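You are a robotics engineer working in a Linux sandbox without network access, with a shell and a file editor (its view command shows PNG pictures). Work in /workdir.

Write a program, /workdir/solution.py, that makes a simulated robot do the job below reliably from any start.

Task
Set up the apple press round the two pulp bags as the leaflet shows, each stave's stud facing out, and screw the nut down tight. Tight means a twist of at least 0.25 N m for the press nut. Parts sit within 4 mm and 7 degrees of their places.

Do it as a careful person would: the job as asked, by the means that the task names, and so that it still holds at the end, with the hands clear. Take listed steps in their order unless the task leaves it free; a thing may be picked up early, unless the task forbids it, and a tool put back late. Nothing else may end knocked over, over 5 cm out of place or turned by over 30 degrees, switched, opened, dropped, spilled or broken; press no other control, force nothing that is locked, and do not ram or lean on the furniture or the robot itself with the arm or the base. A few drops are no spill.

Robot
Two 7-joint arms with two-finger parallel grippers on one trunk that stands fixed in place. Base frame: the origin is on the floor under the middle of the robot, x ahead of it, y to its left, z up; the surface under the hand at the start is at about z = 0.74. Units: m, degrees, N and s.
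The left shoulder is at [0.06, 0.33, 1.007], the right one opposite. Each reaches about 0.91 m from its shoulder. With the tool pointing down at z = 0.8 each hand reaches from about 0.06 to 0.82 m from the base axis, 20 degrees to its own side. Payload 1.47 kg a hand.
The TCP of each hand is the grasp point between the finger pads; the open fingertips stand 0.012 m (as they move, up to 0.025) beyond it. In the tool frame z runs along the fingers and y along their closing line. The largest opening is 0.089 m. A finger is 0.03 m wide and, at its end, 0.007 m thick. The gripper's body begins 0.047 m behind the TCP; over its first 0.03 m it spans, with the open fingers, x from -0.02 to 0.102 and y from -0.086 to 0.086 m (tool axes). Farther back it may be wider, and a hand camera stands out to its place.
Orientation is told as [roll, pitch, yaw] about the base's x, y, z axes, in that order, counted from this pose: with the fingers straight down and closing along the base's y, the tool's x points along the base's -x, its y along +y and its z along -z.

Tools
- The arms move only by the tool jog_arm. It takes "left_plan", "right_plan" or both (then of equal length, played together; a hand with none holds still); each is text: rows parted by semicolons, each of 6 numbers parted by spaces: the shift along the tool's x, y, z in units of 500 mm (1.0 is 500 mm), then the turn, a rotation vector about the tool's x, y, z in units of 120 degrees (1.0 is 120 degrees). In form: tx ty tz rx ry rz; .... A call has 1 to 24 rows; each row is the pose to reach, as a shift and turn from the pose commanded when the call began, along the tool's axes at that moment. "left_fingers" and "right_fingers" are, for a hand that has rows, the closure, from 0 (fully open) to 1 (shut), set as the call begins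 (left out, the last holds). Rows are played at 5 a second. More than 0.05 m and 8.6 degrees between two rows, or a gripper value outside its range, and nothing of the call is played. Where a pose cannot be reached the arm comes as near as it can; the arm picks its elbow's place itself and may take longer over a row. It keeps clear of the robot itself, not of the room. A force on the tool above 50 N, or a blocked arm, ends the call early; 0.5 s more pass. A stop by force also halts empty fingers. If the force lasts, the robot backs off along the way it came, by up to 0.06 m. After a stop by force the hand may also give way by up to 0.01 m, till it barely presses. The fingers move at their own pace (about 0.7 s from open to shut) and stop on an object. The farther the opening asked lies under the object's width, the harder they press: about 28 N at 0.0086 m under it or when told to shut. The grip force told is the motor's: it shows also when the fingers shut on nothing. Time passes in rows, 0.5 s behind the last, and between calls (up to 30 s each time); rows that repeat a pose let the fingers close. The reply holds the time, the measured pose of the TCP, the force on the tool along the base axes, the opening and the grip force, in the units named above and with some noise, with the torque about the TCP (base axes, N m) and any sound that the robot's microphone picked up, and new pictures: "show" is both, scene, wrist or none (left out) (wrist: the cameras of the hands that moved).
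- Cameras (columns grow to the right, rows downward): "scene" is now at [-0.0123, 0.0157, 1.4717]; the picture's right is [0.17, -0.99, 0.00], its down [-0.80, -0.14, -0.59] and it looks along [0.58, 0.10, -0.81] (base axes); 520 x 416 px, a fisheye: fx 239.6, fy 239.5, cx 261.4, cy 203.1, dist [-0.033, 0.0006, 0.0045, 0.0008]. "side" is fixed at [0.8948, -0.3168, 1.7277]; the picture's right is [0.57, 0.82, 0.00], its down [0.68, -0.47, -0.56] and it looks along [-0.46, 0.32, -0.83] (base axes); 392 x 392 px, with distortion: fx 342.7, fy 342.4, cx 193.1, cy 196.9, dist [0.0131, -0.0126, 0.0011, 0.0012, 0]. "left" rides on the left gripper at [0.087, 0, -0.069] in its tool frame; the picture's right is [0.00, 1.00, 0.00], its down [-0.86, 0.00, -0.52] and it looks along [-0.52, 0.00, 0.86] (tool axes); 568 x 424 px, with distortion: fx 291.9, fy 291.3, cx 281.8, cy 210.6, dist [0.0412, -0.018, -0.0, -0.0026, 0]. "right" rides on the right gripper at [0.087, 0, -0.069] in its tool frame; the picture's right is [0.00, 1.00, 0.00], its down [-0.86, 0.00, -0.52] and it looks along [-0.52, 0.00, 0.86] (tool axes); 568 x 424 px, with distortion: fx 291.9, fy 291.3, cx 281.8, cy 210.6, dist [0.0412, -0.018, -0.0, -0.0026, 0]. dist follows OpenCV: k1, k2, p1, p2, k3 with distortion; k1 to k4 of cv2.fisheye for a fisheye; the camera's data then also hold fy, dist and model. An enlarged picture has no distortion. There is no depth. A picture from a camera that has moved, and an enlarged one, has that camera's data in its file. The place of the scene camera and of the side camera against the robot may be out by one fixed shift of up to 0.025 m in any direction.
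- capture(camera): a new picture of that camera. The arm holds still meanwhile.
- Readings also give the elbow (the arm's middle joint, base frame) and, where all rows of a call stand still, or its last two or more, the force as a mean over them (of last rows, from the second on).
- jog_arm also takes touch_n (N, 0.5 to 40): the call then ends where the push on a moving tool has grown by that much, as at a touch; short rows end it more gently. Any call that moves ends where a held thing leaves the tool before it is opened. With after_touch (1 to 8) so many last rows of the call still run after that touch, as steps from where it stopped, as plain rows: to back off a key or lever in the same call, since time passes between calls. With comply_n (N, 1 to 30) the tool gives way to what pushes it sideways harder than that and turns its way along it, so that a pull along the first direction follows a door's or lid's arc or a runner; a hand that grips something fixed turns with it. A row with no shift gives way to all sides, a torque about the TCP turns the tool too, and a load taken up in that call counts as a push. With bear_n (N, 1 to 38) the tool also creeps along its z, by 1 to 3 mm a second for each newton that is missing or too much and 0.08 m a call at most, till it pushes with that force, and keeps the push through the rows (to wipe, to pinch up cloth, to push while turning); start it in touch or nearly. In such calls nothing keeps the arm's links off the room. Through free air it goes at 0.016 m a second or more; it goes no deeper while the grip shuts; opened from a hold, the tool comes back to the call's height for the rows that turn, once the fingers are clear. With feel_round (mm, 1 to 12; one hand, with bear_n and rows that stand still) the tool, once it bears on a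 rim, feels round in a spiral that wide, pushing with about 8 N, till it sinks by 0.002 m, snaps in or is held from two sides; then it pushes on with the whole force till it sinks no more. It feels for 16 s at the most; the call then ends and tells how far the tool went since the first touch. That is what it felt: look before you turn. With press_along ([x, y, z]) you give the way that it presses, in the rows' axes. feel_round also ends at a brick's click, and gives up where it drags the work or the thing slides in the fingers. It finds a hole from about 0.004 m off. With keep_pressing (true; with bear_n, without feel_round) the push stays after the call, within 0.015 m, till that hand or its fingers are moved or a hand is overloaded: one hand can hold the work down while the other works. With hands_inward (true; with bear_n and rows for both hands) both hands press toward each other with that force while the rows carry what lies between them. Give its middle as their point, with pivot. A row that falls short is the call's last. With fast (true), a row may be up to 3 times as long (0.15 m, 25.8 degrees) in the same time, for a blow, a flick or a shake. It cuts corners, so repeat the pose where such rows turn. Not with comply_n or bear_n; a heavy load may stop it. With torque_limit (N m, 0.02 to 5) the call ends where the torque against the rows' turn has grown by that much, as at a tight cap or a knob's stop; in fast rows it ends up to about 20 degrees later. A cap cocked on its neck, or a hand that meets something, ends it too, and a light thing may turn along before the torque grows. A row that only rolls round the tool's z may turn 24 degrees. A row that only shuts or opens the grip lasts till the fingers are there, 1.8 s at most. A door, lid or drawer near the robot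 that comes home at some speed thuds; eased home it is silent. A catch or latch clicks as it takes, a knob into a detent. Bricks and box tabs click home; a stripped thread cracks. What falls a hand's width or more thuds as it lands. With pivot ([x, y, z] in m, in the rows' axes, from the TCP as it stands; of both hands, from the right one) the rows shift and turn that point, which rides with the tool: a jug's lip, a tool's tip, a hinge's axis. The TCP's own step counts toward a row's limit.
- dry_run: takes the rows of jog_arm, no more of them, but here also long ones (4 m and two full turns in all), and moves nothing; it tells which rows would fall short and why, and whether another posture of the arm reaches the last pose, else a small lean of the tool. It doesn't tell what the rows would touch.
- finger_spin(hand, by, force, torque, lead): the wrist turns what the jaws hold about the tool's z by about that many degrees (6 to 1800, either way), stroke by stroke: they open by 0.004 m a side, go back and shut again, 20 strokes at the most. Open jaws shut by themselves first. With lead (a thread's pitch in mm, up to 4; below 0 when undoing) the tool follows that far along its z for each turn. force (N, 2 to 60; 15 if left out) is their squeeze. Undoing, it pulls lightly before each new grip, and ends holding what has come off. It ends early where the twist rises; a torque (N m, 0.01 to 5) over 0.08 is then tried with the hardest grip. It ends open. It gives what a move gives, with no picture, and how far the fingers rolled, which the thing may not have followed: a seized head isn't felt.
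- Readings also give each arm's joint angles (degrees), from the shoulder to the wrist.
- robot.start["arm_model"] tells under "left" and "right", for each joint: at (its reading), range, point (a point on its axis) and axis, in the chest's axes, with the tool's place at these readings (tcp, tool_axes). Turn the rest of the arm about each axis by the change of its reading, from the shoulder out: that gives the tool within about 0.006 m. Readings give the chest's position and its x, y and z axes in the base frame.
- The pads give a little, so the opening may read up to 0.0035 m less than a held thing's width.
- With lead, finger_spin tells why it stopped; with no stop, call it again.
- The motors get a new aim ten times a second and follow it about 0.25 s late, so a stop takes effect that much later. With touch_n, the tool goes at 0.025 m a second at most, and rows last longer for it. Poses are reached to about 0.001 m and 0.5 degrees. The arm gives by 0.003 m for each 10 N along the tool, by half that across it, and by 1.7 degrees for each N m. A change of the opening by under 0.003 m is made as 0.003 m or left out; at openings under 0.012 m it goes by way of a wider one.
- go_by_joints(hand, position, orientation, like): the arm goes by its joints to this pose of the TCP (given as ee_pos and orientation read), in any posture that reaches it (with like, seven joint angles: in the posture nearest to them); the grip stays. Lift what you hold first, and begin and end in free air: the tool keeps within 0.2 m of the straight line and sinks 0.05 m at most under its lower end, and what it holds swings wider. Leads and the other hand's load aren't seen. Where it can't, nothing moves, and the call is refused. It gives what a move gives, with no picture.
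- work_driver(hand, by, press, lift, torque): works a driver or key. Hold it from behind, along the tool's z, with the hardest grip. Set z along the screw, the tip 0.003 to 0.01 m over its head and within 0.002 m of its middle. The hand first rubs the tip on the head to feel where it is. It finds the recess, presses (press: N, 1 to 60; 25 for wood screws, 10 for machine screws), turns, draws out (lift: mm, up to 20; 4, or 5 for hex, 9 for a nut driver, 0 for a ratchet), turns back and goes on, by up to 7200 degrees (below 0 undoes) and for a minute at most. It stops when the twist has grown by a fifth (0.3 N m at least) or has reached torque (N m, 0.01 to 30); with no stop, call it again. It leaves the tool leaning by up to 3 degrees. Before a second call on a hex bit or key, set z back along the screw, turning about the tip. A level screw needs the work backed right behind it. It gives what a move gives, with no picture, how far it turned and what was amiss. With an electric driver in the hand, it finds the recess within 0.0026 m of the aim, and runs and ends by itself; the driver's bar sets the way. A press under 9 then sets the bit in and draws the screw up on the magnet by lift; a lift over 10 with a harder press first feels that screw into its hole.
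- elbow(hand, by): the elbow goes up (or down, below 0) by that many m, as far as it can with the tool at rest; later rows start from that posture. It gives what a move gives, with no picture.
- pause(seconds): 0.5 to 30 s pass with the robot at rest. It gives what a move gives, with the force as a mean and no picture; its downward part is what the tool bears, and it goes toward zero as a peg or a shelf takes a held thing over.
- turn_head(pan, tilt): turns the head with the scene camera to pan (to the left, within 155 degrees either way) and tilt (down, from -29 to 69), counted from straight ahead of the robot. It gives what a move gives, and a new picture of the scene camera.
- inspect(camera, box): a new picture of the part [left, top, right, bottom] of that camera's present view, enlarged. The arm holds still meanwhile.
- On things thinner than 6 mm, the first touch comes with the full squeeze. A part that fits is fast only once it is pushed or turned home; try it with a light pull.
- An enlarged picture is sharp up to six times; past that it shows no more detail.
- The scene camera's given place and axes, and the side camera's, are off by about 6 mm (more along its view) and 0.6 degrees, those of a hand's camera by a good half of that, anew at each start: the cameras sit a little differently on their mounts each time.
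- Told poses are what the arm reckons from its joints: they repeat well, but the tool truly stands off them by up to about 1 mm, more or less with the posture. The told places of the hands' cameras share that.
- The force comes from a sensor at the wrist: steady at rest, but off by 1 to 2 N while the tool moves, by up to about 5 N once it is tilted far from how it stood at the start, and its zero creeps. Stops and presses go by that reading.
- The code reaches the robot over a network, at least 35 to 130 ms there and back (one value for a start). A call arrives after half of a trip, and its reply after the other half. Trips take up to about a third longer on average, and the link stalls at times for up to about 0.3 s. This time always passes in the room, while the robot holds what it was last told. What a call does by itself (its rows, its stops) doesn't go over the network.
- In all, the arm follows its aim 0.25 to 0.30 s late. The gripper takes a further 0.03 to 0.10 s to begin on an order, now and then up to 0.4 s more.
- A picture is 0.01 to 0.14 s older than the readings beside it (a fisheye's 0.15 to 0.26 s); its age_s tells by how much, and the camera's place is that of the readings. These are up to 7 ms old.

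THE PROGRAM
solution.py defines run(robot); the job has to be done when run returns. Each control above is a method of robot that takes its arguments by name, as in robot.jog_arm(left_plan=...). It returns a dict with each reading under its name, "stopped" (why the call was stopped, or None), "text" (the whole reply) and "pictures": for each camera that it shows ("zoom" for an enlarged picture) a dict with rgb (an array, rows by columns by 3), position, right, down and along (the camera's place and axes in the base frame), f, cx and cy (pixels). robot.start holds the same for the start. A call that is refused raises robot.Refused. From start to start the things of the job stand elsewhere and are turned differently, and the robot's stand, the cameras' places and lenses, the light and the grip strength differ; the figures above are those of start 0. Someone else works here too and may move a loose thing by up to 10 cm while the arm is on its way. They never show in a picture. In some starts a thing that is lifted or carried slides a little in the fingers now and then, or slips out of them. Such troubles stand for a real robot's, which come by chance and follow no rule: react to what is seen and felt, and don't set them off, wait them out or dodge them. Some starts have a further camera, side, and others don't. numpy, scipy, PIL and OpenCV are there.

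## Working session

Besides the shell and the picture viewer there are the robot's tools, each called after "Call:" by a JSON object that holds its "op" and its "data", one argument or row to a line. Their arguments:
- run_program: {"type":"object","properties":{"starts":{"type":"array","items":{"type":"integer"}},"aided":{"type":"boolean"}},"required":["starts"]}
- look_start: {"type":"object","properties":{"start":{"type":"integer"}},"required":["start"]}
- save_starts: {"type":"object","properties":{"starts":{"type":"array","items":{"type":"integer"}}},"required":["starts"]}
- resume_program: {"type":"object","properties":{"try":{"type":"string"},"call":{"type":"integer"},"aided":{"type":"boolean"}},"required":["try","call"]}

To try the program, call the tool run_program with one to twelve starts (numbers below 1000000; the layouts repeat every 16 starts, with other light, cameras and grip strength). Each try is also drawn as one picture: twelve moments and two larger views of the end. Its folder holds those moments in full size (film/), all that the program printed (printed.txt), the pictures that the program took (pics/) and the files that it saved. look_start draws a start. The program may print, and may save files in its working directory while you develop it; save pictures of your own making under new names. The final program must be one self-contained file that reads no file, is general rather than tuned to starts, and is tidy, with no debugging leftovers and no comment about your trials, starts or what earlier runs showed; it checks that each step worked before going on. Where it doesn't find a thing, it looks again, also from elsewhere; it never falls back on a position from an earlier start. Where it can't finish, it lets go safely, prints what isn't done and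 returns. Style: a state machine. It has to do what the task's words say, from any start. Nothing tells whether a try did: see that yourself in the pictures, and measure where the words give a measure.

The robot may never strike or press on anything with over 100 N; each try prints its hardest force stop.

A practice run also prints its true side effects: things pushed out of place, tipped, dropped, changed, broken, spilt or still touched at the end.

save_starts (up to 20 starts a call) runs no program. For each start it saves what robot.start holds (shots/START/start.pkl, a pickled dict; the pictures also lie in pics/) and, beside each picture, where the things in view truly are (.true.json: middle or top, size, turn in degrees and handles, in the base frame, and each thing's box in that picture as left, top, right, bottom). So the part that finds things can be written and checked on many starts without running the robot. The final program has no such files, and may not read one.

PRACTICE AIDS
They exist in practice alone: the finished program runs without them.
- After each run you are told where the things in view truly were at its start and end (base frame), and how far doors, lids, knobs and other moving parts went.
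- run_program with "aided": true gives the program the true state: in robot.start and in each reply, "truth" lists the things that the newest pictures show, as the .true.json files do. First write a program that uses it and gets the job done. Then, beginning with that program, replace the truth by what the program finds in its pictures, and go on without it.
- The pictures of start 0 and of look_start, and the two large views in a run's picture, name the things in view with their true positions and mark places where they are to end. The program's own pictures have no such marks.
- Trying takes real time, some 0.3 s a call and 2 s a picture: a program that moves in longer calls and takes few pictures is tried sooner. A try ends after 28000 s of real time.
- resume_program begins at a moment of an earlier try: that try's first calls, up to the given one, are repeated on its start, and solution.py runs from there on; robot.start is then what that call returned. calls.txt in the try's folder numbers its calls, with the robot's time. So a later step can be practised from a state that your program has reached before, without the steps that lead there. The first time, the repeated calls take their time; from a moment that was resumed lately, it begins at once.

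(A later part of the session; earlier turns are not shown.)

```bash
cd /workdir && cat src/g_arms.py
```

```text
# ---------------------------------------------------------------- the arms

DOWN = pose(np.diag([-1.0, 1.0, -1.0]))
DETOURS = sorted(itertools.product((0, -0.1, -0.2, 0.1), (0, -0.12, 0.12), (0.0, 0.06, 0.14, 0.24)), key=np.linalg.norm)
SIDEWAYS = level(circle(1, 8), 0)
SLIDES = [shift(*by) @ turn(Y, angle) for angle in (0, 6, -6, 13, -13, 21, -21, 30, -30)
          for by in np.array([(0, 0, 0), (0, 0, 7), (7, 0, 0), (-7, 0, 0)]) * MM]
FREE, CRUISE = 25 * MM, TABLE + 0.09
EASY_REACH, FULL_REACH = 0.63, 0.645
GIVE = np.array([0, 0, 0.3 * MM, np.radians(1.7), np.radians(1.7), 0])


class NoWay(Setback):
    """An arm can't go where it is wanted, though it has touched nothing."""


class Chain:
    """An arm's kinematics, worked out for many postures at once (radians)."""

    STIFFNESS = np.array([0.1, 0.1, 1, 0, 0.3, 0, 0.05])

    def __init__(self, start, side):
        model = start['arm_model'][side]
        chest = pose(np.transpose(start['chest axes']), start['chest position'])
        self.tool = chest @ pose(np.transpose(model['tool_axes']), model['tcp'])
        self.at, (self.low, self.high) = np.radians(model['at']), np.radians(model['range']).T
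        self.points = np.vstack([place(chest, model['point']), self.tool[:3, 3]])
        self.axes = unit(np.array(model['axis']) @ chest[:3, :3].T)
        self.crosses = np.array([np.cross(np.eye(3), axis) for axis in self.axes])

    def forward(self, q):
        """The tool's poses, and a point on each joint's axis with that axis."""
        angle = (q - self.at)[..., None, None]
        turns = np.eye(3) + np.sin(angle) * self.crosses + (1 - np.cos(angle)) * (self.crosses @ self.crosses)
        tools = np.tile(shift(self.points[0]), (len(q), 1, 1))
        points, axes = np.empty((2, len(q), 7, 3))
        R, p = tools[:, :3, :3], tools[:, :3, 3]
        for j in range(7):
            points[:, j], axes[:, j] = p, R @ self.axes[j]
            R = R @ turns[:, j]
            p = p + R @ (self.points[j + 1] - self.points[j])
        tools[:, :3, :3], tools[:, :3, 3] = R @ self.tool[:3, :3], p
        return tools, points, axes

    def crowding(self, q):
        """How far each joint is inside the margin at its range's ends, with its sign."""
        return np.maximum(0, q - self.high + 0.45) - np.maximum(0, self.low + 0.45 - q)

    def strain(self, q):
        return (self.STIFFNESS * q ** 2 + 20 * self.crowding(q) ** 2).sum(-1)

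    def solve(self, goals, q, steps=30, reach=EASY_REACH):
        """Easy postures near q that reach the goals, and whether they do with the wrist within that reach."""
        for step in range(steps):
            tools, points, axes = self.forward(q)
            spin = Rotation.from_matrix(goals[:, :3, :3] @ tools[:, :3, :3].transpose(0, 2, 1)).as_rotvec()
            miss = np.hstack([goals[:, :3, 3] - tools[:, :3, 3], 0.3 * spin])
            rates = np.concatenate([np.cross(axes, tools[:, None, :3, 3] - points), 0.3 * axes], 2)
            late = step >= steps - 6
            ease = (0 if late else -0.3) * (self.STIFFNESS * q + 5 * self.crowding(q))
            square = rates.transpose(0, 2, 1) @ rates + (1e-5 if late else 1e-3) * np.eye(6)
            wanted = miss - np.einsum('nj,njk->nk', ease, rates)
            change = ease + (rates @ np.linalg.solve(square, wanted[..., None]))[..., 0]
            q = q + change / np.maximum(1, abs(change).max(1, keepdims=True) / 0.4)
            q = np.clip(q, self.low + 0.05, self.high - 0.05)
        span = np.linalg.norm(points[:, 5] - points[:, 1], axis=1)
        return q, (np.linalg.norm(miss, axis=1) < MM) & (span < reach)

    def postures(self, goals, near):
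        """For each goal the best posture and its cost, which is infinite where it is out of reach."""
        goals = np.array(goals).reshape(-1, 4, 4)
        wrist = goals[:, :3, 3] - 0.2 * goals[:, :3, 2] - self.points[0]
        seeds = np.tile([[0, 0, 0, 1.7, 0, 1.4, roll] for roll in (-2.0, 0, 2.0)] + [near], (len(goals), 1, 1))
        seeds[:, :3, 0] = self.axes[0, 2] * np.arctan2(wrist[:, 1:2], wrist[:, :1])
        q, reached = self.solve(np.repeat(goals, 4, 0), seeds.reshape(-1, 7))
        cost = np.where(reached, self.strain(q) + 0.15 * abs(q - near).max(1), np.inf).reshape(-1, 4)
        return q.reshape(-1, 4, 7)[np.arange(len(goals)), cost.argmin(1)], cost.min(1)

    def bones(self, q):
        """Points along the middle of the arm from the shoulder to the wrist."""
        points = self.forward(q)[1][:, [1, 3, 4, 6]]
        share = np.linspace(0, 1, 6)[:, None, None, None]
        return np.concatenate(points[:, :-1] * (1 - share) + points[:, 1:] * share, axis=1)


def line(start, goal, step=0.04, angle=7.5):
    """Poses in even steps on the straight way to the goal."""
    x = untwist(inverse(start) @ goal)
    count = int(max(np.linalg.norm(x[:3]) / step, np.degrees(np.linalg.norm(x[3:])) / angle)) + 1
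    return [start @ twist(x * k / count) for k in range(1, count + 1)]


def paced(poses, step=0.045, angle=8.0):
    """Rows along a path that start and end gently."""
    lengths = [max(d / step, a / angle) for d, a in map(apart, poses, poses[1:])]
    marks = np.concatenate([[0], np.cumsum(lengths)])
    rows, done, pace = [], 0.0, 0.0
    while done < marks[-1] - 1e-9:
        pace = min(1.0, pace + 0.4, max(0.08, 0.6 * (marks[-1] - done)))
        done = min(done + pace, marks[-1])
        k = min(np.searchsorted(marks, done) - 1, len(lengths) - 1)
        rows.append(poses[k] @ twist(untwist(inverse(poses[k]) @ poses[k + 1]) * (done - marks[k]) / lengths[k]))
    return rows + [poses[-1]]


def finely(poses, step=0.006):
    return [poses[0], *joined(*[line(a, b, step, 3) for a, b in zip(poses, poses[1:])])]


class Mover:
    """A gripper at some opening with what it carries, and the things that both have to keep off."""

    def __init__(self, opening, things, load=()):
        self.things, self.moving = things, [(gripper(whole_mm(opening)), np.eye(4)), *load]

    def room(self, tool, within, floor=TABLE):
        """The least room all round at a pose of the tool, up to `within`."""
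        for solids, hold in self.moving:
            T = tool @ hold
            within = gap(solids, T, self.things, min(within, place(T, solids.corners)[:, 2].min() - floor))
        return within

    def is_free(self, tool):
        """Whether a pose is in free air, where the arm may move fast and by its joints."""
        return self.room(tool, FREE, CRUISE) >= FREE

    def is_clear(self, path, margin, growth=0.2, floor=TABLE):
        """Whether a path keeps the margin, or gains on the room at its ends where that is less."""
        ends = [(T[:3, 3], self.room(T, margin, floor)) for T in (path[0], path[-1])]
        for k in sorted(range(len(path)), key=lambda k: (k % 4 != 1, k)):
            need = min(margin, *(room - MM + growth * np.linalg.norm(path[k][:3, 3] - at) for at, room in ends))
            if self.room(path[k], margin, floor) < need:
                return False
        return True

    def ways_out(self, T):
        """Ways from a pose into free air, the plainest first: straight up, or first some other way."""
        if self.is_free(T):
            yield [T]
        aslant = [unit(Z + aside * way) for aside in (0.35, 1, 8) for way in SIDEWAYS]
        for growth, ways in ((0.15, [Z, -T[:3, 2]]), (0, [Z, -T[:3, 2]]), (0.15, aslant), (0, aslant)):
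            for way in ways:
                if not self.is_clear([*finely([T, shift(way * 0.024) @ T], 0.004), T], 0.003, growth):
                    continue
                for distance in (0,) if way is Z else (0.03, 0.05, 0.08):
                    bend = shift(way * distance) @ T
                    out = next(filter(self.is_free, (raised(bend, h) for h in np.arange(0, 0.23, 0.015))), None)
                    if out is not None and self.is_clear(finely([T, bend, out]), 0.003, growth):
                        yield [T, out] if way is Z else [T, bend, out]
                        break


class Arm:
    """One arm with its gripper and camera. It plans its ways round what the bench knows of."""

    def __init__(self, robot, side, bench):
        self.robot, self.side, self.bench = robot, side, bench
        self.sign = 1 if side == 'left' else -1
        self.other = self.held = self.hold = self.width = None
        self.read(robot.start)
        self.chain, self.camera = Chain(robot.start, side), Camera(robot.start['pictures'][side], self.tool)
        self.home = self.camera.aimed((0.36, self.sign * 0.52, 1.17), (0.40, self.sign * 0.48, TABLE), 180)

    def read(self, reply):
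        def reading(name):
            return np.array(reply[f'{self.side}_{name}'], float)
        axes = Rotation.from_euler('xyz', reading('orientation'), degrees=True).as_matrix()
        self.tool = pose(axes, reading('ee_pos')) @ DOWN
        self.joints = np.radians(reading('joint angles'))
        self.opening, self.force, self.moment = float(reading('opening')), reading('contact_force'), reading('moment')
        if self.held:
            self.held.pose = self.tool @ self.hold

    def take(self, part, width):
        self.held, self.hold, self.width = part, inverse(self.tool) @ part.pose, width

    def grips(self, width):
        return width - 4.5 * MM < self.opening < width + 3.5 * MM

    def call(self, control, **arguments):
        try:
            reply = getattr(self.robot, control)(**arguments)
        except self.robot.Refused as refusal:
            raise NoWay(f'{control} was refused: {refusal}') from refusal
        self.read(reply)
        self.other.read(reply)
        for arm in (self, self.other):
            if arm.held and arm.opening < 4 * MM:
                lost, arm.held = arm.held, None
                self.bench.parts.remove(lost)
                raise Setback(f'the {lost.kind.name} left the {arm.side} hand')
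        return reply

    def play(self, rows, opening=None, **options):
        """Plays poses as rows; tells why they were stopped, if they were."""
        if opening is not None:
            options[f'{self.side}_fingers'] = float(np.clip(1 - opening / FULL_OPENING, 0, 1))
        base = self.tool
        for first in range(0, len(rows), 24):
            steps = [untwist(inverse(base) @ row) / np.repeat([0.5, np.radians(120)], 3)
                     for row in rows[first:first + 24]]
            options[f'{self.side}_plan'] = ';'.join(' '.join(f'{v:.6f}' for v in step) for step in steps)
            stopped = self.call('jog_arm', **options)['stopped']
            if stopped:
                return stopped
            base = rows[first + len(steps) - 1]
        return None

    def move(self, *goals, speed=0.2, **options):
        """Moves on straight lines through the goals, in free air."""
        if stopped := self.play(paced([self.tool, *goals], speed / 5), **options):
            raise Setback(f'the {self.side} arm was stopped ({stopped})')
        if apart(self.tool, goals[-1])[0] > 6 * MM:
            raise NoWay(f'the {self.side} arm fell short')

    def feel(self, goal, force, step=5 * MM, **options):
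        """Moves slowly towards the goal; tells whether it touched something on the way."""
        return bool(self.play(line(self.tool, goal, step, 2), touch_n=force, **options))

    def fingers(self, opening):
        self.play([self.tool], opening)

    def picture(self, target=None, radius=None):
        """A picture of everything in sight, or an enlarged one of a ball round the target."""
        if target is None:
            taken = self.robot.capture(camera=self.side)['pictures'][self.side]
        else:
            window = self.camera.window(self.tool, target, radius)
            taken = self.robot.inspect(camera=self.side, box=window)['pictures']['zoom']
        return View(taken, self.camera, self.tool, self.opening)

    @property
    def body(self):
        return gripper(whole_mm(self.opening)), self.tool

    def mover(self, opening=None):
        things = self.bench.bodies(self.held) + [self.other.body]
        load = [(self.held.shape, self.hold)] if self.held else []
        return Mover(self.opening if opening is None else opening, things, load)

    def links_are_free(self, postures, other_posture=None):
        """Whether the links keep off the things on the bench and, if its posture is given, the other arm."""
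        bones = self.chain.bones(postures).reshape(-1, 3)
        if other_posture is not None:
            others = self.other.chain.bones(other_posture[None])[0]
            tools = self.chain.forward(postures)[0]
            hands = np.vstack([tools[:, :3, 3] - 0.08 * tools[:, :3, 2], bones])
            if np.linalg.norm(hands[:, None] - others, axis=2).min() < 0.15:
                return False
        return bones[:, 2].min() > TABLE + 0.09 and all(
            solids.nearest(place(inverse(T), bones), 0.08) >= 0.08
            for solids, T in self.bench.bodies(self.held, self.other.held))

    def trace(self, poses, posture, reach=FULL_REACH):
        """The posture in which the arm ends if it follows the poses from the given one; None if it can't."""
        for T in poses:
            (posture,), (reached,) = self.chain.solve(T[None], posture[None], 6, reach)
            if not reached:
                return None
        return posture

    def way_out(self, mover, T, posture, reach=EASY_REACH):
        """The first of a mover's ways out that the arm can follow, with its last posture."""
        for way in itertools.islice(mover.ways_out(T), 24):
            if (last := self.trace(way[1:], posture, reach)) is not None:
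                return way, last
        return None

    def can_swing(self, mover, first, last):
        postures = np.linspace(first, last, int(abs(last - first).max() / 0.05) + 2)
        path = self.chain.forward(postures)[0]
        ends = path[[0, -1], :3, 3]
        off_line = np.linalg.norm(path[:, :3, 3] - np.linspace(*ends, len(path)), axis=1).max()
        return (path[:, 2, 3].min() > ends[:, 2].min() - 0.045 and off_line < 0.19
                and self.links_are_free(postures, self.other.joints) and mover.is_clear(path, FREE - 2 * MM, 0, CRUISE))

    def route(self, goal, posture):
        """Legs to the goal: a pose each, with a posture where the arm is to go by its joints."""
        mover = self.mover()
        if mover.room(goal, MM) < MM or not self.links_are_free(posture[None], self.other.joints):
            return None
        if abs(posture - self.joints).max() < 0.3 and apart(self.tool, goal)[0] < 0.1:
            if mover.is_clear(finely([self.tool, goal]), 0.012):
                return [(goal, None)]
        leave, arrive = (self.way_out(mover, *end, FULL_REACH) for end in ((self.tool, self.joints), (goal, posture)))
        if not leave or not arrive:
            return None
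        vias = self.vias(mover, leave[1], arrive[1])
        if vias is None:
            return None
        way_out, way_in = ([(T, None) for T in way] for way in (leave[0][1:], arrive[0][-2::-1]))
        return [*way_out, *vias, (arrive[0][-1], arrive[1]), *way_in]

    def vias(self, mover, first, last):
        """Up to two poses, with their postures, by way of which the arm can swing between two postures."""
        if self.can_swing(mover, first, last):
            return []
        halfway = np.linspace(first, last, 9)[[4, 2, 6, 0, 8]]
        vias = np.array([shift(by) @ T for by in DETOURS for T in self.chain.forward(halfway)[0]])
        postures, reached = self.chain.solve(vias, np.tile(halfway, (len(DETOURS), 1)), 10)
        starts, ends = [], []
        for via in zip(vias[reached], postures[reached]):
            if mover.room(via[0], 0.04, CRUISE) >= 0.04:
                from_first, to_last = self.can_swing(mover, first, via[1]), self.can_swing(mover, via[1], last)
                if from_first and to_last:
                    return [via]
                starts += [via] if from_first else []
                ends += [via] if to_last else []
        for one, two in itertools.product(starts[::len(starts) // 6 + 1], ends[::len(ends) // 6 + 1]):
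            if self.can_swing(mover, one[1], two[1]):
                return [one, two]
        return None

    def swing(self, goal, posture):
        angles = Rotation.from_matrix((goal @ DOWN)[:3, :3]).as_euler('xyz', degrees=True)
        stopped = self.call('go_by_joints', hand=self.side, position=goal[:3, 3].tolist(),
                            orientation=angles.tolist(), like=np.degrees(posture).tolist())['stopped']
        if stopped:
            raise Setback(f'the {self.side} arm was stopped ({stopped})')

    def is_at(self, goal):
        distance, angle = apart(self.tool, goal)
        return distance < 2 * MM and angle < 1

    def follow(self, legs):
        for goal, posture in legs:
            if posture is not None:
                self.swing(goal, posture)
            elif not self.is_at(goal):
                self.move(goal, speed=0.12)

    def travel(self, goals, costs=0.0, postures=None):
        """Goes to the easiest of the goals that it can get to, and returns its index."""
        if postures is None:
            postures, strains = self.chain.postures(goals, self.joints)
            costs = costs + strains
        costs = costs + np.zeros(len(goals))
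        for k in np.argsort(costs)[:min(10, np.isfinite(costs).sum())]:
            with contextlib.suppress(NoWay):
                if postures[k] is not None and (legs := self.route(goals[k], postures[k])):
                    self.follow(legs)
                    return k
        raise NoWay(f'the {self.side} arm has no clear way')

    def leave(self):
        """Gets out into free air; by feel, upwards and towards the shoulder, where the known things leave no way."""
        with contextlib.suppress(NoWay):
            if found := self.way_out(self.mover(), self.tool, self.joints, FULL_REACH):
                self.follow([(T, None) for T in found[0]])
                return
        inwards = unit(self.chain.points[1] - self.tool[:3, 3])
        if self.feel(raised(self.tool, 0.05), 12) or self.feel(shift(0.05 * (inwards + Z)) @ self.tool, 12):
            raise Setback(f'the {self.side} hand is caught')

    def ease_in(self, way, opening):
        """Follows a way, by feel where the room gets scarce; tells how far short of its end it stopped."""
        mover, path = self.mover(opening), finely([self.tool, *way], 0.005)
        near = next((k for k, T in enumerate(path) if mover.room(T, 0.012) < 0.012), len(path) - 1)
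        if near > 6:
            self.move(*path[1:near], opening=opening)
        elif abs(self.opening - opening) > 3 * MM:
            self.fingers(opening)
        self.play(path[near * (near > 6):], touch_n=6)
        return apart(self.tool, way[-1])[0]

    def wrench(self, by=np.eye(4)):
        """Makes a small move, given in the tool's frame, and reads the force and the moment at rest."""
        self.play([self.tool @ by] * 4)
        return np.concatenate([self.force, self.moment])

    def settle(self, weight, depth):
        """Lowers the load in small steps, letting it turn as it bears, till its weight is off the hand."""
        unloaded = self.wrench() + weight * np.concatenate([Z, np.cross(self.held.middle - self.tool[:3, 3], Z)])
        step, lowest, touched = np.array([0, 0, -MM, 0, 0, 0]), self.tool[2, 3] - depth, False
        for _ in range(30):
            load = self.wrench(twist((step.reshape(2, 3) @ self.tool[:3, :3]).ravel())) - unloaded
            note('    settle', self.held.pose[2, 3] / MM - 740, self.tool[2, 3] / MM - 740, mm(self.held.pose)[3:5], load)
            touched = touched or load[2] > -0.8 * weight
            if abs(load[2]) < 0.2 * weight and np.linalg.norm(load[3:5]) < 0.02 * weight:
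                return True
            if self.tool[2, 3] < lowest:
                break
            if touched:
                step = GIVE * load
        return False

    def grip(self, part, width):
        """Shuts the fingers on a part, which leaves the other hand if that has it."""
        opening = self.opening
        self.fingers(0)
        if not self.grips(width):
            self.fingers(opening)
            raise Setback(f'the {self.side} hand missed the {part.kind.name}')
        self.other.held = None
        self.take(part, width)

    def release(self, opening):
        self.held = None
        self.fingers(opening)

    def measure_load(self, view):
        """Finds in a view how the held part sits in the fingers, in which it may have slid or turned."""
        part, closing = self.held, abs(self.hold[1, :3])
        allowed = spread(*4 - 3.2 * closing, *1.5 + 7 * closing)
        blockers = self.bench.bodies(part) + [self.body] * (view.camera is not self.camera)

        def best(slides):
            return max((Fit(part.shape, self.tool @ slide @ self.hold, [view], allowed, blockers=blockers)
                        for slide in slides), key=lambda fit: fit.quality)
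        fit = best([np.eye(4)])
        if fit.quality < part.kind.sure + 0.1 and (slid := best(SLIDES)).quality > fit.quality + 0.12:
            fit = slid
        if fit.quality < part.kind.sure - 0.1:
            raise Setback(f'the {part.kind.name} cannot be made out in the {self.side} hand')
        part.pose = fit.pose
        self.take(part, self.width)

    @property
    def is_home(self):
        return apart(self.tool, self.home)[0] < 0.11

    def go_home(self):
        if not self.is_home:
            self.travel([self.home, raised(self.home, 0.08), shift(0.1, 0, 0) @ self.home], np.arange(3))

    def ready_to_look(self):
        self.other.go_home()
        if self.opening < FULL_OPENING - 3 * MM:
            self.leave()
            if self.mover(FULL_OPENING).room(self.tool, 5 * MM) < 5 * MM:
                self.go_home()
            self.fingers(FULL_OPENING)

    def aim(self, eye, target, yaw):
        """Brings the camera to a point, turned by about yaw; tells whether it could get there."""
        asides = np.array([0, 30, -30, 60, -60, 120, -120, 180])
        try:
            self.travel([self.camera.aimed(eye, target, yaw + aside) for aside in asides], abs(asides) / 20)
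        except NoWay:
            return False
        return True

    def look(self, target, sights, distance, costs=0.0):
        """Turns the camera to a target along any of the lines of sight, which point away from it."""
        eyes = [target + distance * unit(sight) for sight in sights]
        goals = [self.camera.aimed(eye, target, yaw) for eye in eyes for yaw in range(0, 360, 30)]
        mover = self.mover()
        blocked = [0 if mover.is_free(goal) else np.inf for goal in goals]
        return self.travel(goals, np.repeat(costs + np.zeros(len(sights)), 12) + blocked) // 12
```

```bash
cd /workdir && cat src/a_geometry.py src/b_models.py
```

```text
"""Sets up the apple press: bags, ten staves, hoop, half plates, bridge, washer and nut.

Parts are found by colour in the hand cameras' pictures and measured by fitting the edges of their
models. Lying staves are passed from hand to hand to stand them up. Lengths are in metres, angles
in degrees unless named otherwise, and poses are 4 x 4 matrices in the base frame.
"""
import collections
import contextlib
import enum
import functools
import itertools

import cv2
import numpy as np
from scipy import ndimage
from scipy.spatial import ConvexHull
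from scipy.spatial.transform import Rotation
from scipy.stats import qmc

MM = 0.001
X, Y, Z = np.eye(3)
TABLE = 0.74


# ---------------------------------------------------------------- poses

def turn(axis, degrees):
    """Pose that turns about an axis through the origin."""
    return pose(Rotation.from_rotvec(np.radians(degrees) * np.asarray(axis, float)).as_matrix())


def pose(axes=np.eye(3), origin=(0, 0, 0)):
    T = np.eye(4)
    T[:3, :3], T[:3, 3] = axes, origin
    return T


def shift(*by):
    return pose(origin=np.ravel(by))


def frame(origin, y, z):
    """Pose with the given z axis and a y axis as near to y as can be."""
    z = unit(z)
    x = unit(np.cross(y, z))
    return pose(np.column_stack([x, np.cross(z, x), z]), origin)


def twist(x):
    """Pose from a shift and a rotation vector in radians."""
    return pose(Rotation.from_rotvec(x[3:]).as_matrix(), x[:3])


def untwist(T):
    return np.concatenate([T[:3, 3], Rotation.from_matrix(T[:3, :3]).as_rotvec()])


def inverse(T):
    return pose(T[:3, :3].T, -T[:3, :3].T @ T[:3, 3])


def place(T, points):
    return np.asarray(points) @ T[:3, :3].T + T[:3, 3]


def unit(v):
    v = np.asarray(v, float)
    return v / np.maximum(np.linalg.norm(v, axis=-1, keepdims=True), 1e-12)


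def apart(A, B):
    """Distance and angle between two poses."""
    x = untwist(inverse(A) @ B)
    return np.linalg.norm(x[:3]), np.degrees(np.linalg.norm(x[3:]))


def heading(T):
    return np.degrees(np.arctan2(T[1, 0], T[0, 0]))


def raised(T, by):
    return shift(0, 0, by) @ T


def backed(tool, by):
    return tool @ shift(0, 0, -by)


def on_table(x, y, yaw, height=0.0):
    return shift(x, y, TABLE + height) @ turn(Z, yaw)


# ---------------------------------------------------------------- shapes (given in millimetres)

def rectangle(x0, x1, y0, y1):
    return np.array([(x0, y0), (x1, y0), (x1, y1), (x0, y1)], float)


def circle(radius, corners=32, first=0.0):
    a = np.radians(first + np.arange(corners) * 360 / corners)
    return radius * np.column_stack([np.cos(a), np.sin(a)])


def level(outline, z):
    return np.column_stack([outline, np.full(len(outline), z)])


def prism(outline, z0, z1):
    return np.vstack([level(outline, z0), level(outline, z1)])


def box(x0, x1, y0, y1, z0, z1):
    return prism(rectangle(x0, x1, y0, y1), z0, z1)


def ring(inner, outer, z0, z1, pieces):
    """A ring as convex pieces."""
    a, b = circle(inner, pieces), circle(outer, pieces)
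    return [prism(np.array([a[k - 1], b[k - 1], b[k], a[k]]), z0, z1) for k in range(pieces)]


def spaced(a, b, step):
    """Points evenly spread inside a line."""
    n = max(1, round(np.linalg.norm(b - a) / step))
    return a + (np.arange(n)[:, None] + 0.5) / n * (b - a)


def hull_edges(corners):
    """The edges of a convex solid: both ends, and the normals of the two faces that meet."""
    hull = ConvexHull(corners)
    for i, (triangle, beside) in enumerate(zip(hull.simplices, hull.neighbors)):
        for k, j in enumerate(beside):
            n, m = hull.equations[i, :3], hull.equations[j, :3]
            if i < j and n @ m < 0.9999:
                yield corners[triangle[k - 1]], corners[triangle[k - 2]], n, m


def rim_edges(outline, z, hole=False):
    """The edges round a level top face, or round a hole in it."""
    corners = level(outline, z)
    for a, b in zip(corners, np.roll(corners, -1, 0)):
        yield a, b, Z, unit(np.cross(b - a, Z)) * (-1 if hole else 1)


class Solids:
    """A union of convex solids, held as their faces' planes."""

    def __init__(self, pieces):
        self.pieces = [np.asarray(p) * MM for p in pieces]
        self.corners = np.vstack(self.pieces)
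        self.low, self.high = self.corners.min(0), self.corners.max(0)
        self.middle = (self.low + self.high) / 2
        self.radius = np.linalg.norm(self.corners - self.middle, axis=1).max()
        planes = [np.unique(ConvexHull(p).equations.round(6) + 0.0, axis=0) for p in self.pieces]
        self.planes = np.vstack(planes)
        self.first = np.cumsum([0] + [len(p) for p in planes[:-1]])

    def distance(self, points):
        """How far points lie outside, at the least; below zero inside."""
        d = points @ self.planes[:, :3].T + self.planes[:, 3]
        return np.maximum.reduceat(d, self.first, axis=-1).min(-1)

    def hides(self, eye, points, shrink=0.4 * MM):
        """Which points the solids hide from the eye."""
        at_eye = self.planes[:, :3] @ eye + self.planes[:, 3] + shrink
        rate = (points - eye) @ self.planes[:, :3].T
        t = -at_eye / np.where(abs(rate) < 1e-12, 1e-12, rate)
        enter = np.maximum.reduceat(np.where(rate <= -1e-12, t, 0), self.first, axis=1)
        leave = np.minimum.reduceat(np.where(rate > -1e-12, t, 1), self.first, axis=1)
        return (np.maximum(enter, 0) < np.minimum(leave, 1)).any(1)

    def skin(self):
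        """Points on the solids' edges and corners."""
        lines = [spaced(a, b, 5 * MM) for p in self.pieces for a, b, _, _ in hull_edges(p)]
        return np.vstack([self.corners] + lines)

    def scatter(self, count, beyond=0.0):
        """Points spread evenly through the solids' bounding box."""
        return qmc.Halton(3, scramble=False).random(count) * (self.high - self.low + 2 * beyond) + self.low - beyond

    def core(self):
        """Some points inside the solids."""
        points = self.scatter(5000)
        return points[self.distance(points) < -0.5 * MM][:48]

    def nearest(self, points, within):
        """The least distance of any of the points, where it is under `within`."""
        near = ((points > self.low - within) & (points < self.high + within)).all(1)
        return min(within, self.distance(points[near]).min()) if near.any() else within


class Shape(Solids):
    """A part's solids, with points along the edges that a picture can show."""

    def __init__(self, pieces, edges, step=4.0):
        super().__init__(pieces)
        rows = [(p * MM, unit(b - a), n, m) for a, b, n, m in edges for p in spaced(a, b, step)]
        self.points, self.tangents, self.normals, self.others = map(np.array, zip(*rows))
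        self.sharp = (self.normals * self.others).sum(1) < 0.5


def gap(solids, T, others, within):
    """The room between solids at the pose T and other (solids, pose) pairs, up to `within`."""
    middle, back = place(T, solids.middle), inverse(T)
    for other, U in others:
        if np.linalg.norm(place(U, other.middle) - middle) < solids.radius + other.radius + within:
            across = back @ U
            corners = place(across, other.corners)
            if (corners.max(0) > solids.low - within).all() and (corners.min(0) < solids.high + within).all():
                within = solids.nearest(place(across, other.skin), within)
                within = other.nearest(place(inverse(across), solids.skin), within)
    return within


def turned(points, degrees):
    """Points turned about the z axis."""
    n = points.shape[1]
    return points @ turn(Z, degrees)[:n, :n].T


def segment(flat, depth, half_chord, corners=11):
    """Outline of the piece of a disc that lies beyond x = flat."""
    radius = (half_chord ** 2 + depth ** 2) / (2 * depth)
    a = np.linspace(-1, 1, corners) * np.arcsin(half_chord / radius)
    return radius * np.column_stack([np.cos(a), np.sin(a)]) + [flat + depth - radius, 0]


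def rounded(x, y, radius):
    """Outline of a rectangle with round corners."""
    quarter = circle(radius, 12)[:4] + [x - radius, y - radius]
    return np.vstack([quarter, quarter[::-1] * [-1, 1], -quarter, quarter[::-1] * [1, -1]])


def joined(*lists):
    return [item for items in lists for item in items]


def plain(*pieces, also=(), step=4.0):
    """A shape that shows all the edges of its pieces."""
    return Shape(pieces, joined(*map(hull_edges, pieces), also), step)


# The press stands on the table with its spout towards -x. The other parts have z up as they are
# to sit on it, and the spindle as their z axis; a stave has its stud towards x and z.
SOCKET_ANGLES = 18 + 36 * np.arange(10)
SOCKET_RADIUS, SOCKET_MOUTH, PRESS_FLOOR, SPINDLE_TOP = 62 * MM, 52 * MM, 36 * MM, 208 * MM
STAVE_HALF, STUD = 56 * MM, np.array([8, 0, 26]) * MM


def press_shape():
    corner = 1 / np.cos(np.radians(18))
    edges = joined(
        *[rim_edges(turned(rectangle(56.7, 67.4, -15.3, 15.3), a), 52, hole=True) for a in SOCKET_ANGLES],
        rim_edges(circle(71.2 * corner, 10), 52), rim_edges(circle(53.3 * corner, 10), 52, hole=True),
        rim_edges(circle(102.3, 48), 54), rim_edges(circle(98.1, 48), 54, hole=True),
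        list(rim_edges(rectangle(-48, 48, -6, 6), 44))[::2], rim_edges(circle(4.1, 12), 208))
    spindle = np.vstack([prism(circle(7, 12), 30, 203), level(circle(4.1, 12), 208)])
    feet = [prism(circle(12, 6) + spot, 0, 30) for spot in rectangle(-57, 57, -57, 57)]
    return Shape([spindle, prism(circle(102, 24), 29, 36), box(-127, -100, -15, 15, 30, 47), *feet,
                  *ring(99, 102.3, 36, 54, 24), *ring(53.3 * corner, 71.2 * corner, 36, 52, 10)], edges)


def stave_shape():
    board = np.vstack([box(-5, 5, -15, 15, -53, 53), box(-3.5, 3.5, -13.5, 13.5, -56, 56)])
    stud = prism(circle(3.5, 8), 5, 11)[:, [2, 0, 1]] + [0, 0, 26]
    return Shape([board, stud], hull_edges(board), 3), Solids([board])


def hoop_shape():
    ears = [box(-9, 9, 73, 100, 3, 13), box(-9, 9, -100, -73, 3, 13)]
    edges = joined(rim_edges(circle(73.6, 48), 16), rim_edges(circle(69.8, 48), 16, hole=True),
                   [(a, b, -n, -m) for a, b, n, m in rim_edges(circle(73.6, 48), 0, hole=True)],
                   [(a, b, -n, -m) for a, b, n, m in rim_edges(circle(69.8, 48), 0)], *map(hull_edges, ears))
    return Shape(ring(69.8, 73.6, 0, 16, 24) + ears, edges)


def tray_shape():
    outer, inner = rounded(83, 70, 16), rounded(79, 66, 12)
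    wall = [prism(np.array([inner[k - 1], outer[k - 1], outer[k], inner[k]]), 0, 13.5) for k in range(16)]
    return Shape([prism(outer, 0, 4), *wall], rim_edges(rounded(81, 68, 16), 13.5))


def leaflet_shape():
    """A sheet that leans back on its stand."""
    sheet = np.array([(0, -211, 4), (0, 211, 4), (152, 211, 275), (152, -211, 275)])
    edges = [(a, b, unit([-271, 0, 152]), unit((a + b) / 2 - sheet.mean(0)))
             for a, b in zip(sheet, np.roll(sheet, -1, 0))]
    return Shape([np.vstack([sheet, level(rectangle(0, 190, -211, 211), 0)])], edges, 8)


PRESS, (STAVE, BOARD), HOOP, TRAY = press_shape(), stave_shape(), hoop_shape(), tray_shape()
SPOUT = plain(box(-126, -112, -12, 12, 32, 44))
BAG = plain(np.vstack([prism(segment(11, 37, 46.5), 0, 80), level(segment(11, 39, 49.5), 40)]))
PLATE = plain(prism(segment(9, 45, 53.2), 0, 12), box(19, 41, -34, 34, 12, 42), step=3)
BRIDGE = plain(box(-20, 20, -50, 50, 0, 24), also=rim_edges(circle(8, 16), 24, hole=True), step=3)
WASHER = plain(prism(circle(18, 32), 0, 10), also=rim_edges(circle(7.6, 16), 10, hole=True))
NUT = plain(prism(circle(15, 24), 0, 20.5), box(-5, 5, 13, 29, 5, 25), box(-5, 5, -29, -13, 5, 25),
            also=rim_edges(circle(7.4, 16), 20.5, hole=True), step=3)
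RACK = plain(box(-14, 14, -125, 125, 8, 28), box(-24, 24, -125, 125, 0, 8), also=joined(
    *[rim_edges(rectangle(-5.5, 5.5, y - 19, y + 19), 28, hole=True) for y in range(-96, 97, 48)]))
LEAFLET = leaflet_shape()


# ---------------------------------------------------------------- the gripper, in the tool frame

FULL_OPENING = 88.9 * MM


def fingertip(opening):
    """How far the fingertips stand beyond the TCP; the fingers swing on links."""
    return np.sqrt((55 * MM) ** 2 - (opening / 2 - 9 * MM) ** 2) - 30 * MM


def finger_pieces(millimetres):
    y, tip = millimetres / 2, fingertip(millimetres * MM) / MM
    bend = [np.interp(millimetres, (0, 17, 41, 89), at) for at in ((54, 62, 71, 87), (-39, -41, -46, -66))]
    links = np.array([(y + 14, tip - 40), bend, (50, bend[1] - 20), (12, -50), (y + 2, tip - 39)])
    one = [box(-15, 15, y, y + 6.7, tip - 39, tip), box(-9, 9, y + 6, y + 14, tip - 45, tip - 9),
           prism(links, -9, 9)[:, [2, 0, 1]]]
    return one + [piece * [1, -1, 1] for piece in one]


@functools.cache
def fingers(millimetres):
    return Solids(finger_pieces(millimetres))


@functools.cache
def gripper(millimetres):
    body = np.vstack([box(-20, 24, -52, 52, -60, -47), box(-37, 37, -45, 45, -150, -140)])
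    camera = np.vstack([box(75, 110, -13, 13, -100, -65), box(30, 40, -6, 6, -128, -115)])
    return Solids(finger_pieces(millimetres) + [body, camera, box(-55, -25, -17, 17, -120, -80),
                                                prism(circle(52, 8), -290, -150)])


def whole_mm(length):
    return int(round(length / MM))


def fingertip_shape():
    """The open fingertips' outline as the hand's own camera sees it."""
    ends = [((-15.1, 44.9, -22), (-15.1, 44.9, 7)), ((-11, 44.9, 11), (11, 44.9, 11)),
            ((15.3, 47.4, 10.2), (15.3, 51.1, 10.2)), ((15.3, 52.15, -2), (15.3, 52.15, 7.2))]
    edges = [(*np.multiply(pair, [1, side, 1]), X, Z) for pair in ends for side in (1, -1)]
    return Shape(finger_pieces(89), edges, 2.5)


FINGERTIPS = fingertip_shape()
```

```bash
cd /workdir && cat src/e_kinds.py src/f_bench.py
```

```text
# ---------------------------------------------------------------- the kinds of things

class Grasp:
    """A way to hold a part, from where the fingertips' middle goes (millimetres, in the part's frame).

    The fingers may stop short of that by up to `short`; `cost` tells how much other grasps are preferred.
    """

    def __init__(self, tip, closing, way, width, short, cost):
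        self.width, self.short, self.cost = width * MM, short * MM, cost
        self.pose = frame(np.multiply(tip, MM), closing, way) @ shift(0, 0, -fingertip(self.width))


def grasps(tip, closing, way, width, lean=0, short=0, cost=0.0):
    """A grasp that leans about its closing line, with the hand either way round."""
    way = turn(closing, lean)[:3, :3] @ way
    return [Grasp(tip, side * closing, way, width, short, cost + abs(lean) / 60) for side in (1, -1)]


def stave_grasps():
    """By the faces at the top end, as a stave is set in; the same at the bottom end; and all other ways."""
    setting, reverse = (
        joined(*[grasps((0, side * aside, end * (56 - depth)), X, -end * Z, 10, side * end * lean,
                        cost=abs(lean - 21) / 40)
                 for side in (1, -1) for lean, depth, aside in ((21, 18, 4), (28, 17, 6), (16, 16, 0), (36, 11, 6))])
        for end in (1, -1))
    for grasp in setting + reverse:
        seen_end_on = inverse(grasp.pose)[0, 3] < 0
        grasp.cost += 1.2 * seen_end_on
    flat = joined(*[grasps((face * (6.5 - abs(lean) / 5), 0, z), Y, face * X, 30, lean, 6, abs(z + 4) / 25)
                    for face in (1, -1) for z in (-4, 4, -12, 12, -22, 22, -34, 34, -46, 46)
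                    for lean in (0, 14, -14, 28, -28)])
    on_edge = joined(*[grasps((0, edge * 8, z), X, edge * Y, 10, lean, 6, 0.3)
                       for edge in (1, -1) for z in (-4, -22, -40) for lean in (0, 25, -25)])
    steep = joined(*[grasps((0, 0, z), Y, face * X, 30, lean, 0, 0.2 + abs(z + 8) / 25)
                     for face in (1, -1) for z in (-8, -24, -40, 30) for lean in (45, -45, 65, -65)])
    return setting, reverse, flat + on_edge + steep


def bag_grasps():
    return joined(*[grasps((30, side * aside, 56), X, -Z, 38, -side * lean, cost=(aside - 24) / 10)
                    for side in (1, -1) for aside in (24, 26) for lean in (10, 22)])


def hoop_grasps():
    return joined(*[grasps((0, side * 91, 1.5 + abs(lean) / 4), X, -Z, 18, lean, 2)
                    for side in (1, -1) for lean in (0, 15, -15)])


def plate_grasps():
    return joined(*[grasps((x, 0, z), Y, -Z, 68, lean, cost=cost) for x, z, lean, cost in (
        (19, 27, 12, 0), (19, 30, 0, 0.3), (16, 30, 12, 0.4), (17, 31, 24, 0.4), (17, 33, -12, 0.8))])


def bridge_grasps():
    return joined(*[grasps((0, y, 7 + abs(lean) / 5), X, -Z, 40, lean, 6, abs(y) / 30)
                    for y in (0, 20, -20, 36, -36) for lean in (0, 20, -20)])


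def washer_grasps():
    return joined(*[grasps((0, 0, 1.3), turn(Z, a)[:3, 0], -Z, 36, short=2) for a in range(0, 180, 20)])


def nut_grasps():
    return grasps((0, 0, 4), X, -Z, 30, short=6) + grasps((0, 0, 6), Y, -Z, 58, short=4, cost=1.0)


def turns(step, span=360):
    return [turn(Z, a) for a in range(0, span, step)]


class Kind:
    """What all parts of one kind have in common.

    `rests` are the ways they may lie, `sure` is the quality of a fit that leaves no doubt, and
    `lookalikes` are small changes of pose that a fit may have missed. `seats` lists their places on the
    press, each in all its turns. A part is lined up at `entry` from its seat, in its own frame, and then
    goes straight down, held by one of the `setting` grasps. `slack` is the room to leave at each open
    finger, and `stances` are the ways to put a part down.
    """

    def __init__(self, name, shape, count, colour, rests, sure=0.6, lookalikes=(), seats=(), entry=(0, 0, 0),
                 setting=(), other=(), slack=(4.5, 3, 2), stances=(np.eye(4),), leeway=4):
        self.name, self.shape, self.count, self.colour, self.rests = name, shape, count, colour, rests
        self.sure, self.lookalikes, self.seats, self.entry = sure, lookalikes, seats, np.multiply(entry, MM)
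        self.setting, self.grasps, self.slack = setting, [*setting, *other], np.multiply(slack, MM)
        self.stances, self.leeway = stances, leeway * MM


def seats_at(height, *groups):
    return [[raised(T, height * MM) for T in group] for group in groups]


STAVE_RESTS = [Rest(BOARD, 180, 7.5, turn(Y, 90), height * MM) for height in (3, 16)] + [
    Rest(BOARD, 360, 7.5 if slope < 40 else 15, turn(Y, 90 - slope), 2 * MM) for slope in (10, 20, 32, 48, 70)] + [
    Rest(BOARD, 180, 15), Rest(BOARD, 180, 7.5, turn(X, 90))]
STAVE_TWINS = [np.eye(4), turn(X, 180), turn(Y, 180), turn(Z, 180)]
STAVE_TOPS, STAVE_BOTTOMS, STAVE_SIDES = stave_grasps()
HALVES = [turn(Z, 90)], [turn(Z, -90)]

BASES = Kind('press base', PRESS, 1, RED, (), lookalikes=turns(6, 36))
LEAFLETS = Kind('leaflet', LEAFLET, 1, WHITE, [Rest(LEAFLET, 90, 2, before=30 * MM)], 0.4,
                [shift(0, y * MM, 0) for y in (-30, -15, 15, 30)])
RACKS = Kind('rack', RACK, 2, PALE + 0.6 * WOOD, [Rest(RACK, 180, 4, above=20 * MM)],
             lookalikes=[shift(0, y * MM, 0) for y in (-48, -20, -10, 10, 20, 48)]
             + [shift(x * MM, 0, 0) for x in (-16, -8, 8, 16)])
TRAYS = Kind('tray', TRAY, 1, WHITE, [Rest(TRAY, 180, 6, above=6 * MM)], 0.5,
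             [turn(Z, 90)] + [shift(*by * MM, 0) for by in circle(10, 6)])
BAGS = Kind('bag', BAG, 2, PALE + 0.8 * WOOD, [Rest(BAG, 360, 8, height=2 * MM, above=68 * MM)], 0.5,
            [shift(x * MM, 0, 0) @ T for x in (-8, 8) for T in turns(360)] + [shift(0.058, 0, 0) @ turn(Z, 180)],
            seats_at(36, *HALVES), (12, 0, 26), bag_grasps(), slack=(6, 4))
STAVES = Kind('stave', STAVE, 10, WOOD, STAVE_RESTS, 0.62,
              [shift(0, 0, z * MM) for z in (-18, -9, 9, 18)] + [shift(x * MM, 0, 0) for x in (-9, 9)]
              + [turn(Z, a) for a in (-25, 25, 90)],
              seats_at(92, *[[turn(Z, a) @ shift(SOCKET_RADIUS, 0, 0)] for a in SOCKET_ANGLES]), (22, 0, 28),
              STAVE_TOPS, STAVE_BOTTOMS + STAVE_SIDES, stances=[turn(Y, a) for a in range(0, 360, 90)], leeway=11)
HOOPS = Kind('hoop', HOOP, 1, GREY, [Rest(HOOP, 180, 6)], 0.55, turns(10, 180), seats_at(121.5, turns(180)),
             (0, 0, 45), hoop_grasps())
PLATES = Kind('half plate', PLATE, 2, WOOD, [Rest(PLATE, 360, 10)], 0.6, [shift(0.06, 0, 0) @ turn(Z, 180)],
              seats_at(116, *HALVES), (14, 0, 42), plate_grasps())
BRIDGES = Kind('bridge', BRIDGE, 1, PALE + 0.5 * WOOD, [Rest(BRIDGE, 180, 7.5)], 0.6, (),
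               seats_at(158, turns(180)), (0, 0, 62), bridge_grasps())
WASHERS = Kind('washer', WASHER, 1, WHITE, [Rest(WASHER, 1, 1)], 0.55, (), seats_at(182, turns(30)),
               (0, 0, 38), washer_grasps())
NUTS = Kind('nut', NUT, 1, RED, [Rest(NUT, 180, 12)], 0.55, turns(30, 180), seats_at(203, turns(30)),
            (0, 0, 17), nut_grasps())
KINDS = BASES, LEAFLETS, RACKS, BAGS, TRAYS, BRIDGES, HOOPS, WASHERS, NUTS, PLATES, STAVES

# The leaflet's steps: a kind of part, and the seats to fill with it.
STEPS = [(BAGS, (0, 1)), (STAVES, range(5)), (STAVES, range(5, 10)), (HOOPS, (0,)), (PLATES, (0, 1)),
         (BRIDGES, (0,)), (WASHERS, (0,)), (NUTS, (0,))]


# ---------------------------------------------------------------- what is known of the bench

BRASS = 0.38
STUD_PROBES = STUD + MM * np.vstack([level(circle(radius, 6), x)[:, [2, 0, 1]]
                                     for x in (-1.5, 0, 1.5, 2.5) for radius in (1, 2.4)])


class Setback(Exception):
    """A step did not work out."""


class Part:
    """A thing on the bench, in a hand or in its seat."""

    def __init__(self, kind, T):
        self.kind, self.shape, self.pose = kind, kind.shape, T
        self.seat, self.stud_seen = None, False

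    @property
    def middle(self):
        return place(self.pose, self.shape.middle)

    @property
    def body(self):
        return self.shape, self.pose


def overlaps(shape, T, others):
    """Whether a good bit of the shape would lie inside other things."""
    core = place(T, shape.core)
    return sum((other.distance(place(inverse(U), core)) < 0).sum() for other, U in others) > 0.1 * len(core)


def stud_mark(T, views, blockers):
    """How much like brass the spot for a stave's stud looks; not a number if it is out of sight."""
    marks = []
    for view in views:
        points = place(T, STUD_PROBES)
        points = points[view.shows(points, 3, [*blockers, (BOARD, T)])]
        if len(points) >= 12:
            red, yellow, _ = (tones(sample(view.smooth, view.project(points)[0][None])[0]) - view.camera.table_tone).T
            marks.append(np.percentile(yellow - 1.2 * red, 60))
    return np.median(marks) if marks else np.nan


def find_stud(stave, views, blockers, resting=True):
    """Turns a stave's pose so that its stud is where the views show it, or else where it is likeliest.

    A stave that rests on its stud has that end a little higher.
    """
    twins = np.array([stave.pose @ twin for twin in STAVE_TWINS])
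    marks = np.array([stud_mark(T, views, blockers) for T in twins])
    odds = 4 * twins[:, 2, 2] - twins[:, 2, 0] if resting and not stave.stud_seen else np.array([3, 0, 1, 2])
    best = np.argmax(odds + 20 * (marks > BRASS) - 20 * (marks < BRASS))
    stave.stud_seen = (marks > BRASS).sum() == 1 or (stave.stud_seen and best == 0)
    stave.pose = twins[best]


class Bench:
    """The parts found so far."""

    def __init__(self):
        self.parts, self.vacated = [], []

    @property
    def press(self):
        return next(iter(self.of(BASES)), None)

    def of(self, kind):
        return [part for part in self.parts if part.kind is kind]

    def loose(self, kind):
        return [part for part in self.of(kind) if part.seat is None]

    def strays(self):
        """The parts that are on the press but not in a seat."""
        return [part for part in self.parts if part.seat is None and part.kind.grasps
                and np.linalg.norm((part.middle - self.press.pose[:3, 3])[:2]) < 0.09 and part.middle[2] > TABLE + 0.035]

    def missing(self, kind):
        return kind.count - len(self.of(kind))

    def bodies(self, *spare):
        return [part.body for part in self.parts if part not in spare]

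    def neighbours(self, parts):
        """The loose parts of other kinds that lie near any of these."""
        return [other for other in self.parts if other.seat is None and other.kind.grasps and other not in parts
                and gap(*other.body, [part.body for part in parts], 0.04) < 0.04]

    def move_press(self, T):
        """Takes a new pose for the press, and for all that sits on it."""
        change = T @ inverse(self.press.pose)
        for part in self.parts:
            if part.seat is not None or part.kind is BASES:
                part.pose = change @ part.pose

    def fit(self, kind, guesses, views, spare=(), blockers=()):
        """The best fit of a resting part from any of the guesses, tried against its lookalikes."""
        views = best_views(views, place(guesses[0], kind.shape.middle), 6) or views
        allowed = spread(8, 6, 6, 6, 10, 12) if kind is STAVES else spread(6, 6, 1, 0.3, 0.3, 8)
        blockers = self.bodies(*spare) + list(blockers)

        def best(poses):
            fits = [Fit(kind.shape, T, views, allowed, (6, 4, 2.5, 1.5), blockers) for T in poses]
            for fit in fits:
                fit.cover = coverage(kind.shape, fit.pose, kind.colour, views, blockers)
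            return max(fits, key=lambda fit: fit.merit)
        fit = best(guesses)
        if fit.quality > 0.6 * kind.sure and kind.lookalikes:
            fit = best([fit.pose] + [fit.pose @ change for change in kind.lookalikes])
        return fit

    def search(self, kind, views, low, high, effort):
        """Adds what the views show of the missing parts of a kind. More effort tries more, and asks less."""
        guesses = Space(views, low, high, kind.colour, self.parts).guesses(kind.rests)
        fits = []
        for poses in itertools.islice(guesses, 2 * self.missing(kind) + 1 + 6 * effort):
            taken = [(kind.shape, fit.pose) for fit in fits if fit.quality > kind.sure + 0.1]
            if not overlaps(kind.shape, poses[0], taken):
                fits.append(self.fit(kind, poses[:3 + 4 * effort], views))
        for fit in sorted(fits, key=lambda fit: -fit.merit):
            good = fit.convinces(kind.sure - 0.04 * effort)
            if good and self.missing(kind) and not overlaps(kind.shape, fit.pose, self.bodies()):
                self.parts.append(Part(kind, fit.pose))
                if kind is STAVES:
                    find_stud(self.parts[-1], views, self.bodies(self.parts[-1]))

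    def find_press(self, views):
        """Looks for the press base anew; its sockets leave ten turns open, and its spout tells which."""
        space = Space(views, (0.25, -0.45), (0.85, 0.45), RED, ())
        bowl, round_it = np.vstack([circle(radius, 48) for radius in (50, 80, 95)]), circle(110, 64)
        likeness = space.likeness(level(bowl, 50) * MM, level(round_it, 50) * MM)
        spot = space.low[:2] + CELL * np.array(np.unravel_index(likeness.argmax(), likeness.shape))
        guesses = [on_table(*spot + by * MM, yaw) for by in (0, *circle(8, 6)) for yaw in (-12, 0, 12)]
        fit = self.fit(BASES, guesses, views, self.parts)
        if fit.convinces(0.45):
            return max((fit.pose @ T for T in turns(36)), key=lambda T: coverage(SPOUT, T, RED, views, ()))
        return None

    def refind_press(self, views):
        fit = self.fit(BASES, [self.press.pose], views, [self.press])
        found = fit.pose if fit.convinces(BASES.sure) else self.find_press(views)
        if found is None:
            raise Setback('the press base is not in sight')
        self.move_press(found)

    def refit_press(self, view):
        """Trims the press's pose to how a near view shows it."""
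        fit = Fit(PRESS, self.press.pose, [view], spread(1.5, 1.5, 0.5, 0.01, 0.01, 0.7), (2.5, 1.5, 1, 1),
                  self.bodies(self.press))
        if fit.quality > BASES.sure:
            self.move_press(fit.pose)
        elif fit.count > 60 and fit.quality < 0.3:
            raise Setback('the press base is not where it was')

    def is_seated(self, part, seat, views):
        """Whether the views show a part near enough to its seat."""
        fit = Fit(part.shape, seat, views, spread(3, 3, 3, 3, 3, 5), (4, 2.5, 1.5, 1), self.bodies(part))
        return (fit.quality > part.kind.sure - 0.1 and apart(fit.pose, seat)[1] < 5.5
                and np.linalg.norm(place(fit.pose, part.shape.middle) - place(seat, part.shape.middle)) < 3.5 * MM)

    def refit(self, part, views):
        """Measures a resting part again; tells whether it is still about where it was."""
        fit = self.fit(part.kind, [part.pose], views, [part])
        if not fit.convinces(part.kind.sure - 0.08):
            return False
        part.pose = fit.pose
        if part.kind is STAVES:
            find_stud(part, views, self.bodies(part))
        return True

    def survey(self, views, low, high):
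        """Measures the loose things that the views show again, and searches an area for those that are missing."""
        for part in [part for part in self.parts if part.seat is None and part.kind is not BASES]:
            outline = place(part.pose, part.shape.points[::5])
            shown = sum(view.shows(outline, 20, self.bodies(part)).mean() > 0.5 for view in views)
            if shown >= 2 and not self.refit(part, views):
                self.parts.remove(part)
        for effort in range(3):
            for kind in KINDS:
                if self.missing(kind):
                    self.search(kind, views, low, high, effort)

    def spans(self, spots):
        """Which spots lie among the things that stand on the bench, and so on its top."""
        hull = ConvexHull([part.middle[:2] for part in self.parts] + self.vacated).equations
        return (spots @ hull[:, :2].T + hull[:, 2]).max(-1) < 0
```

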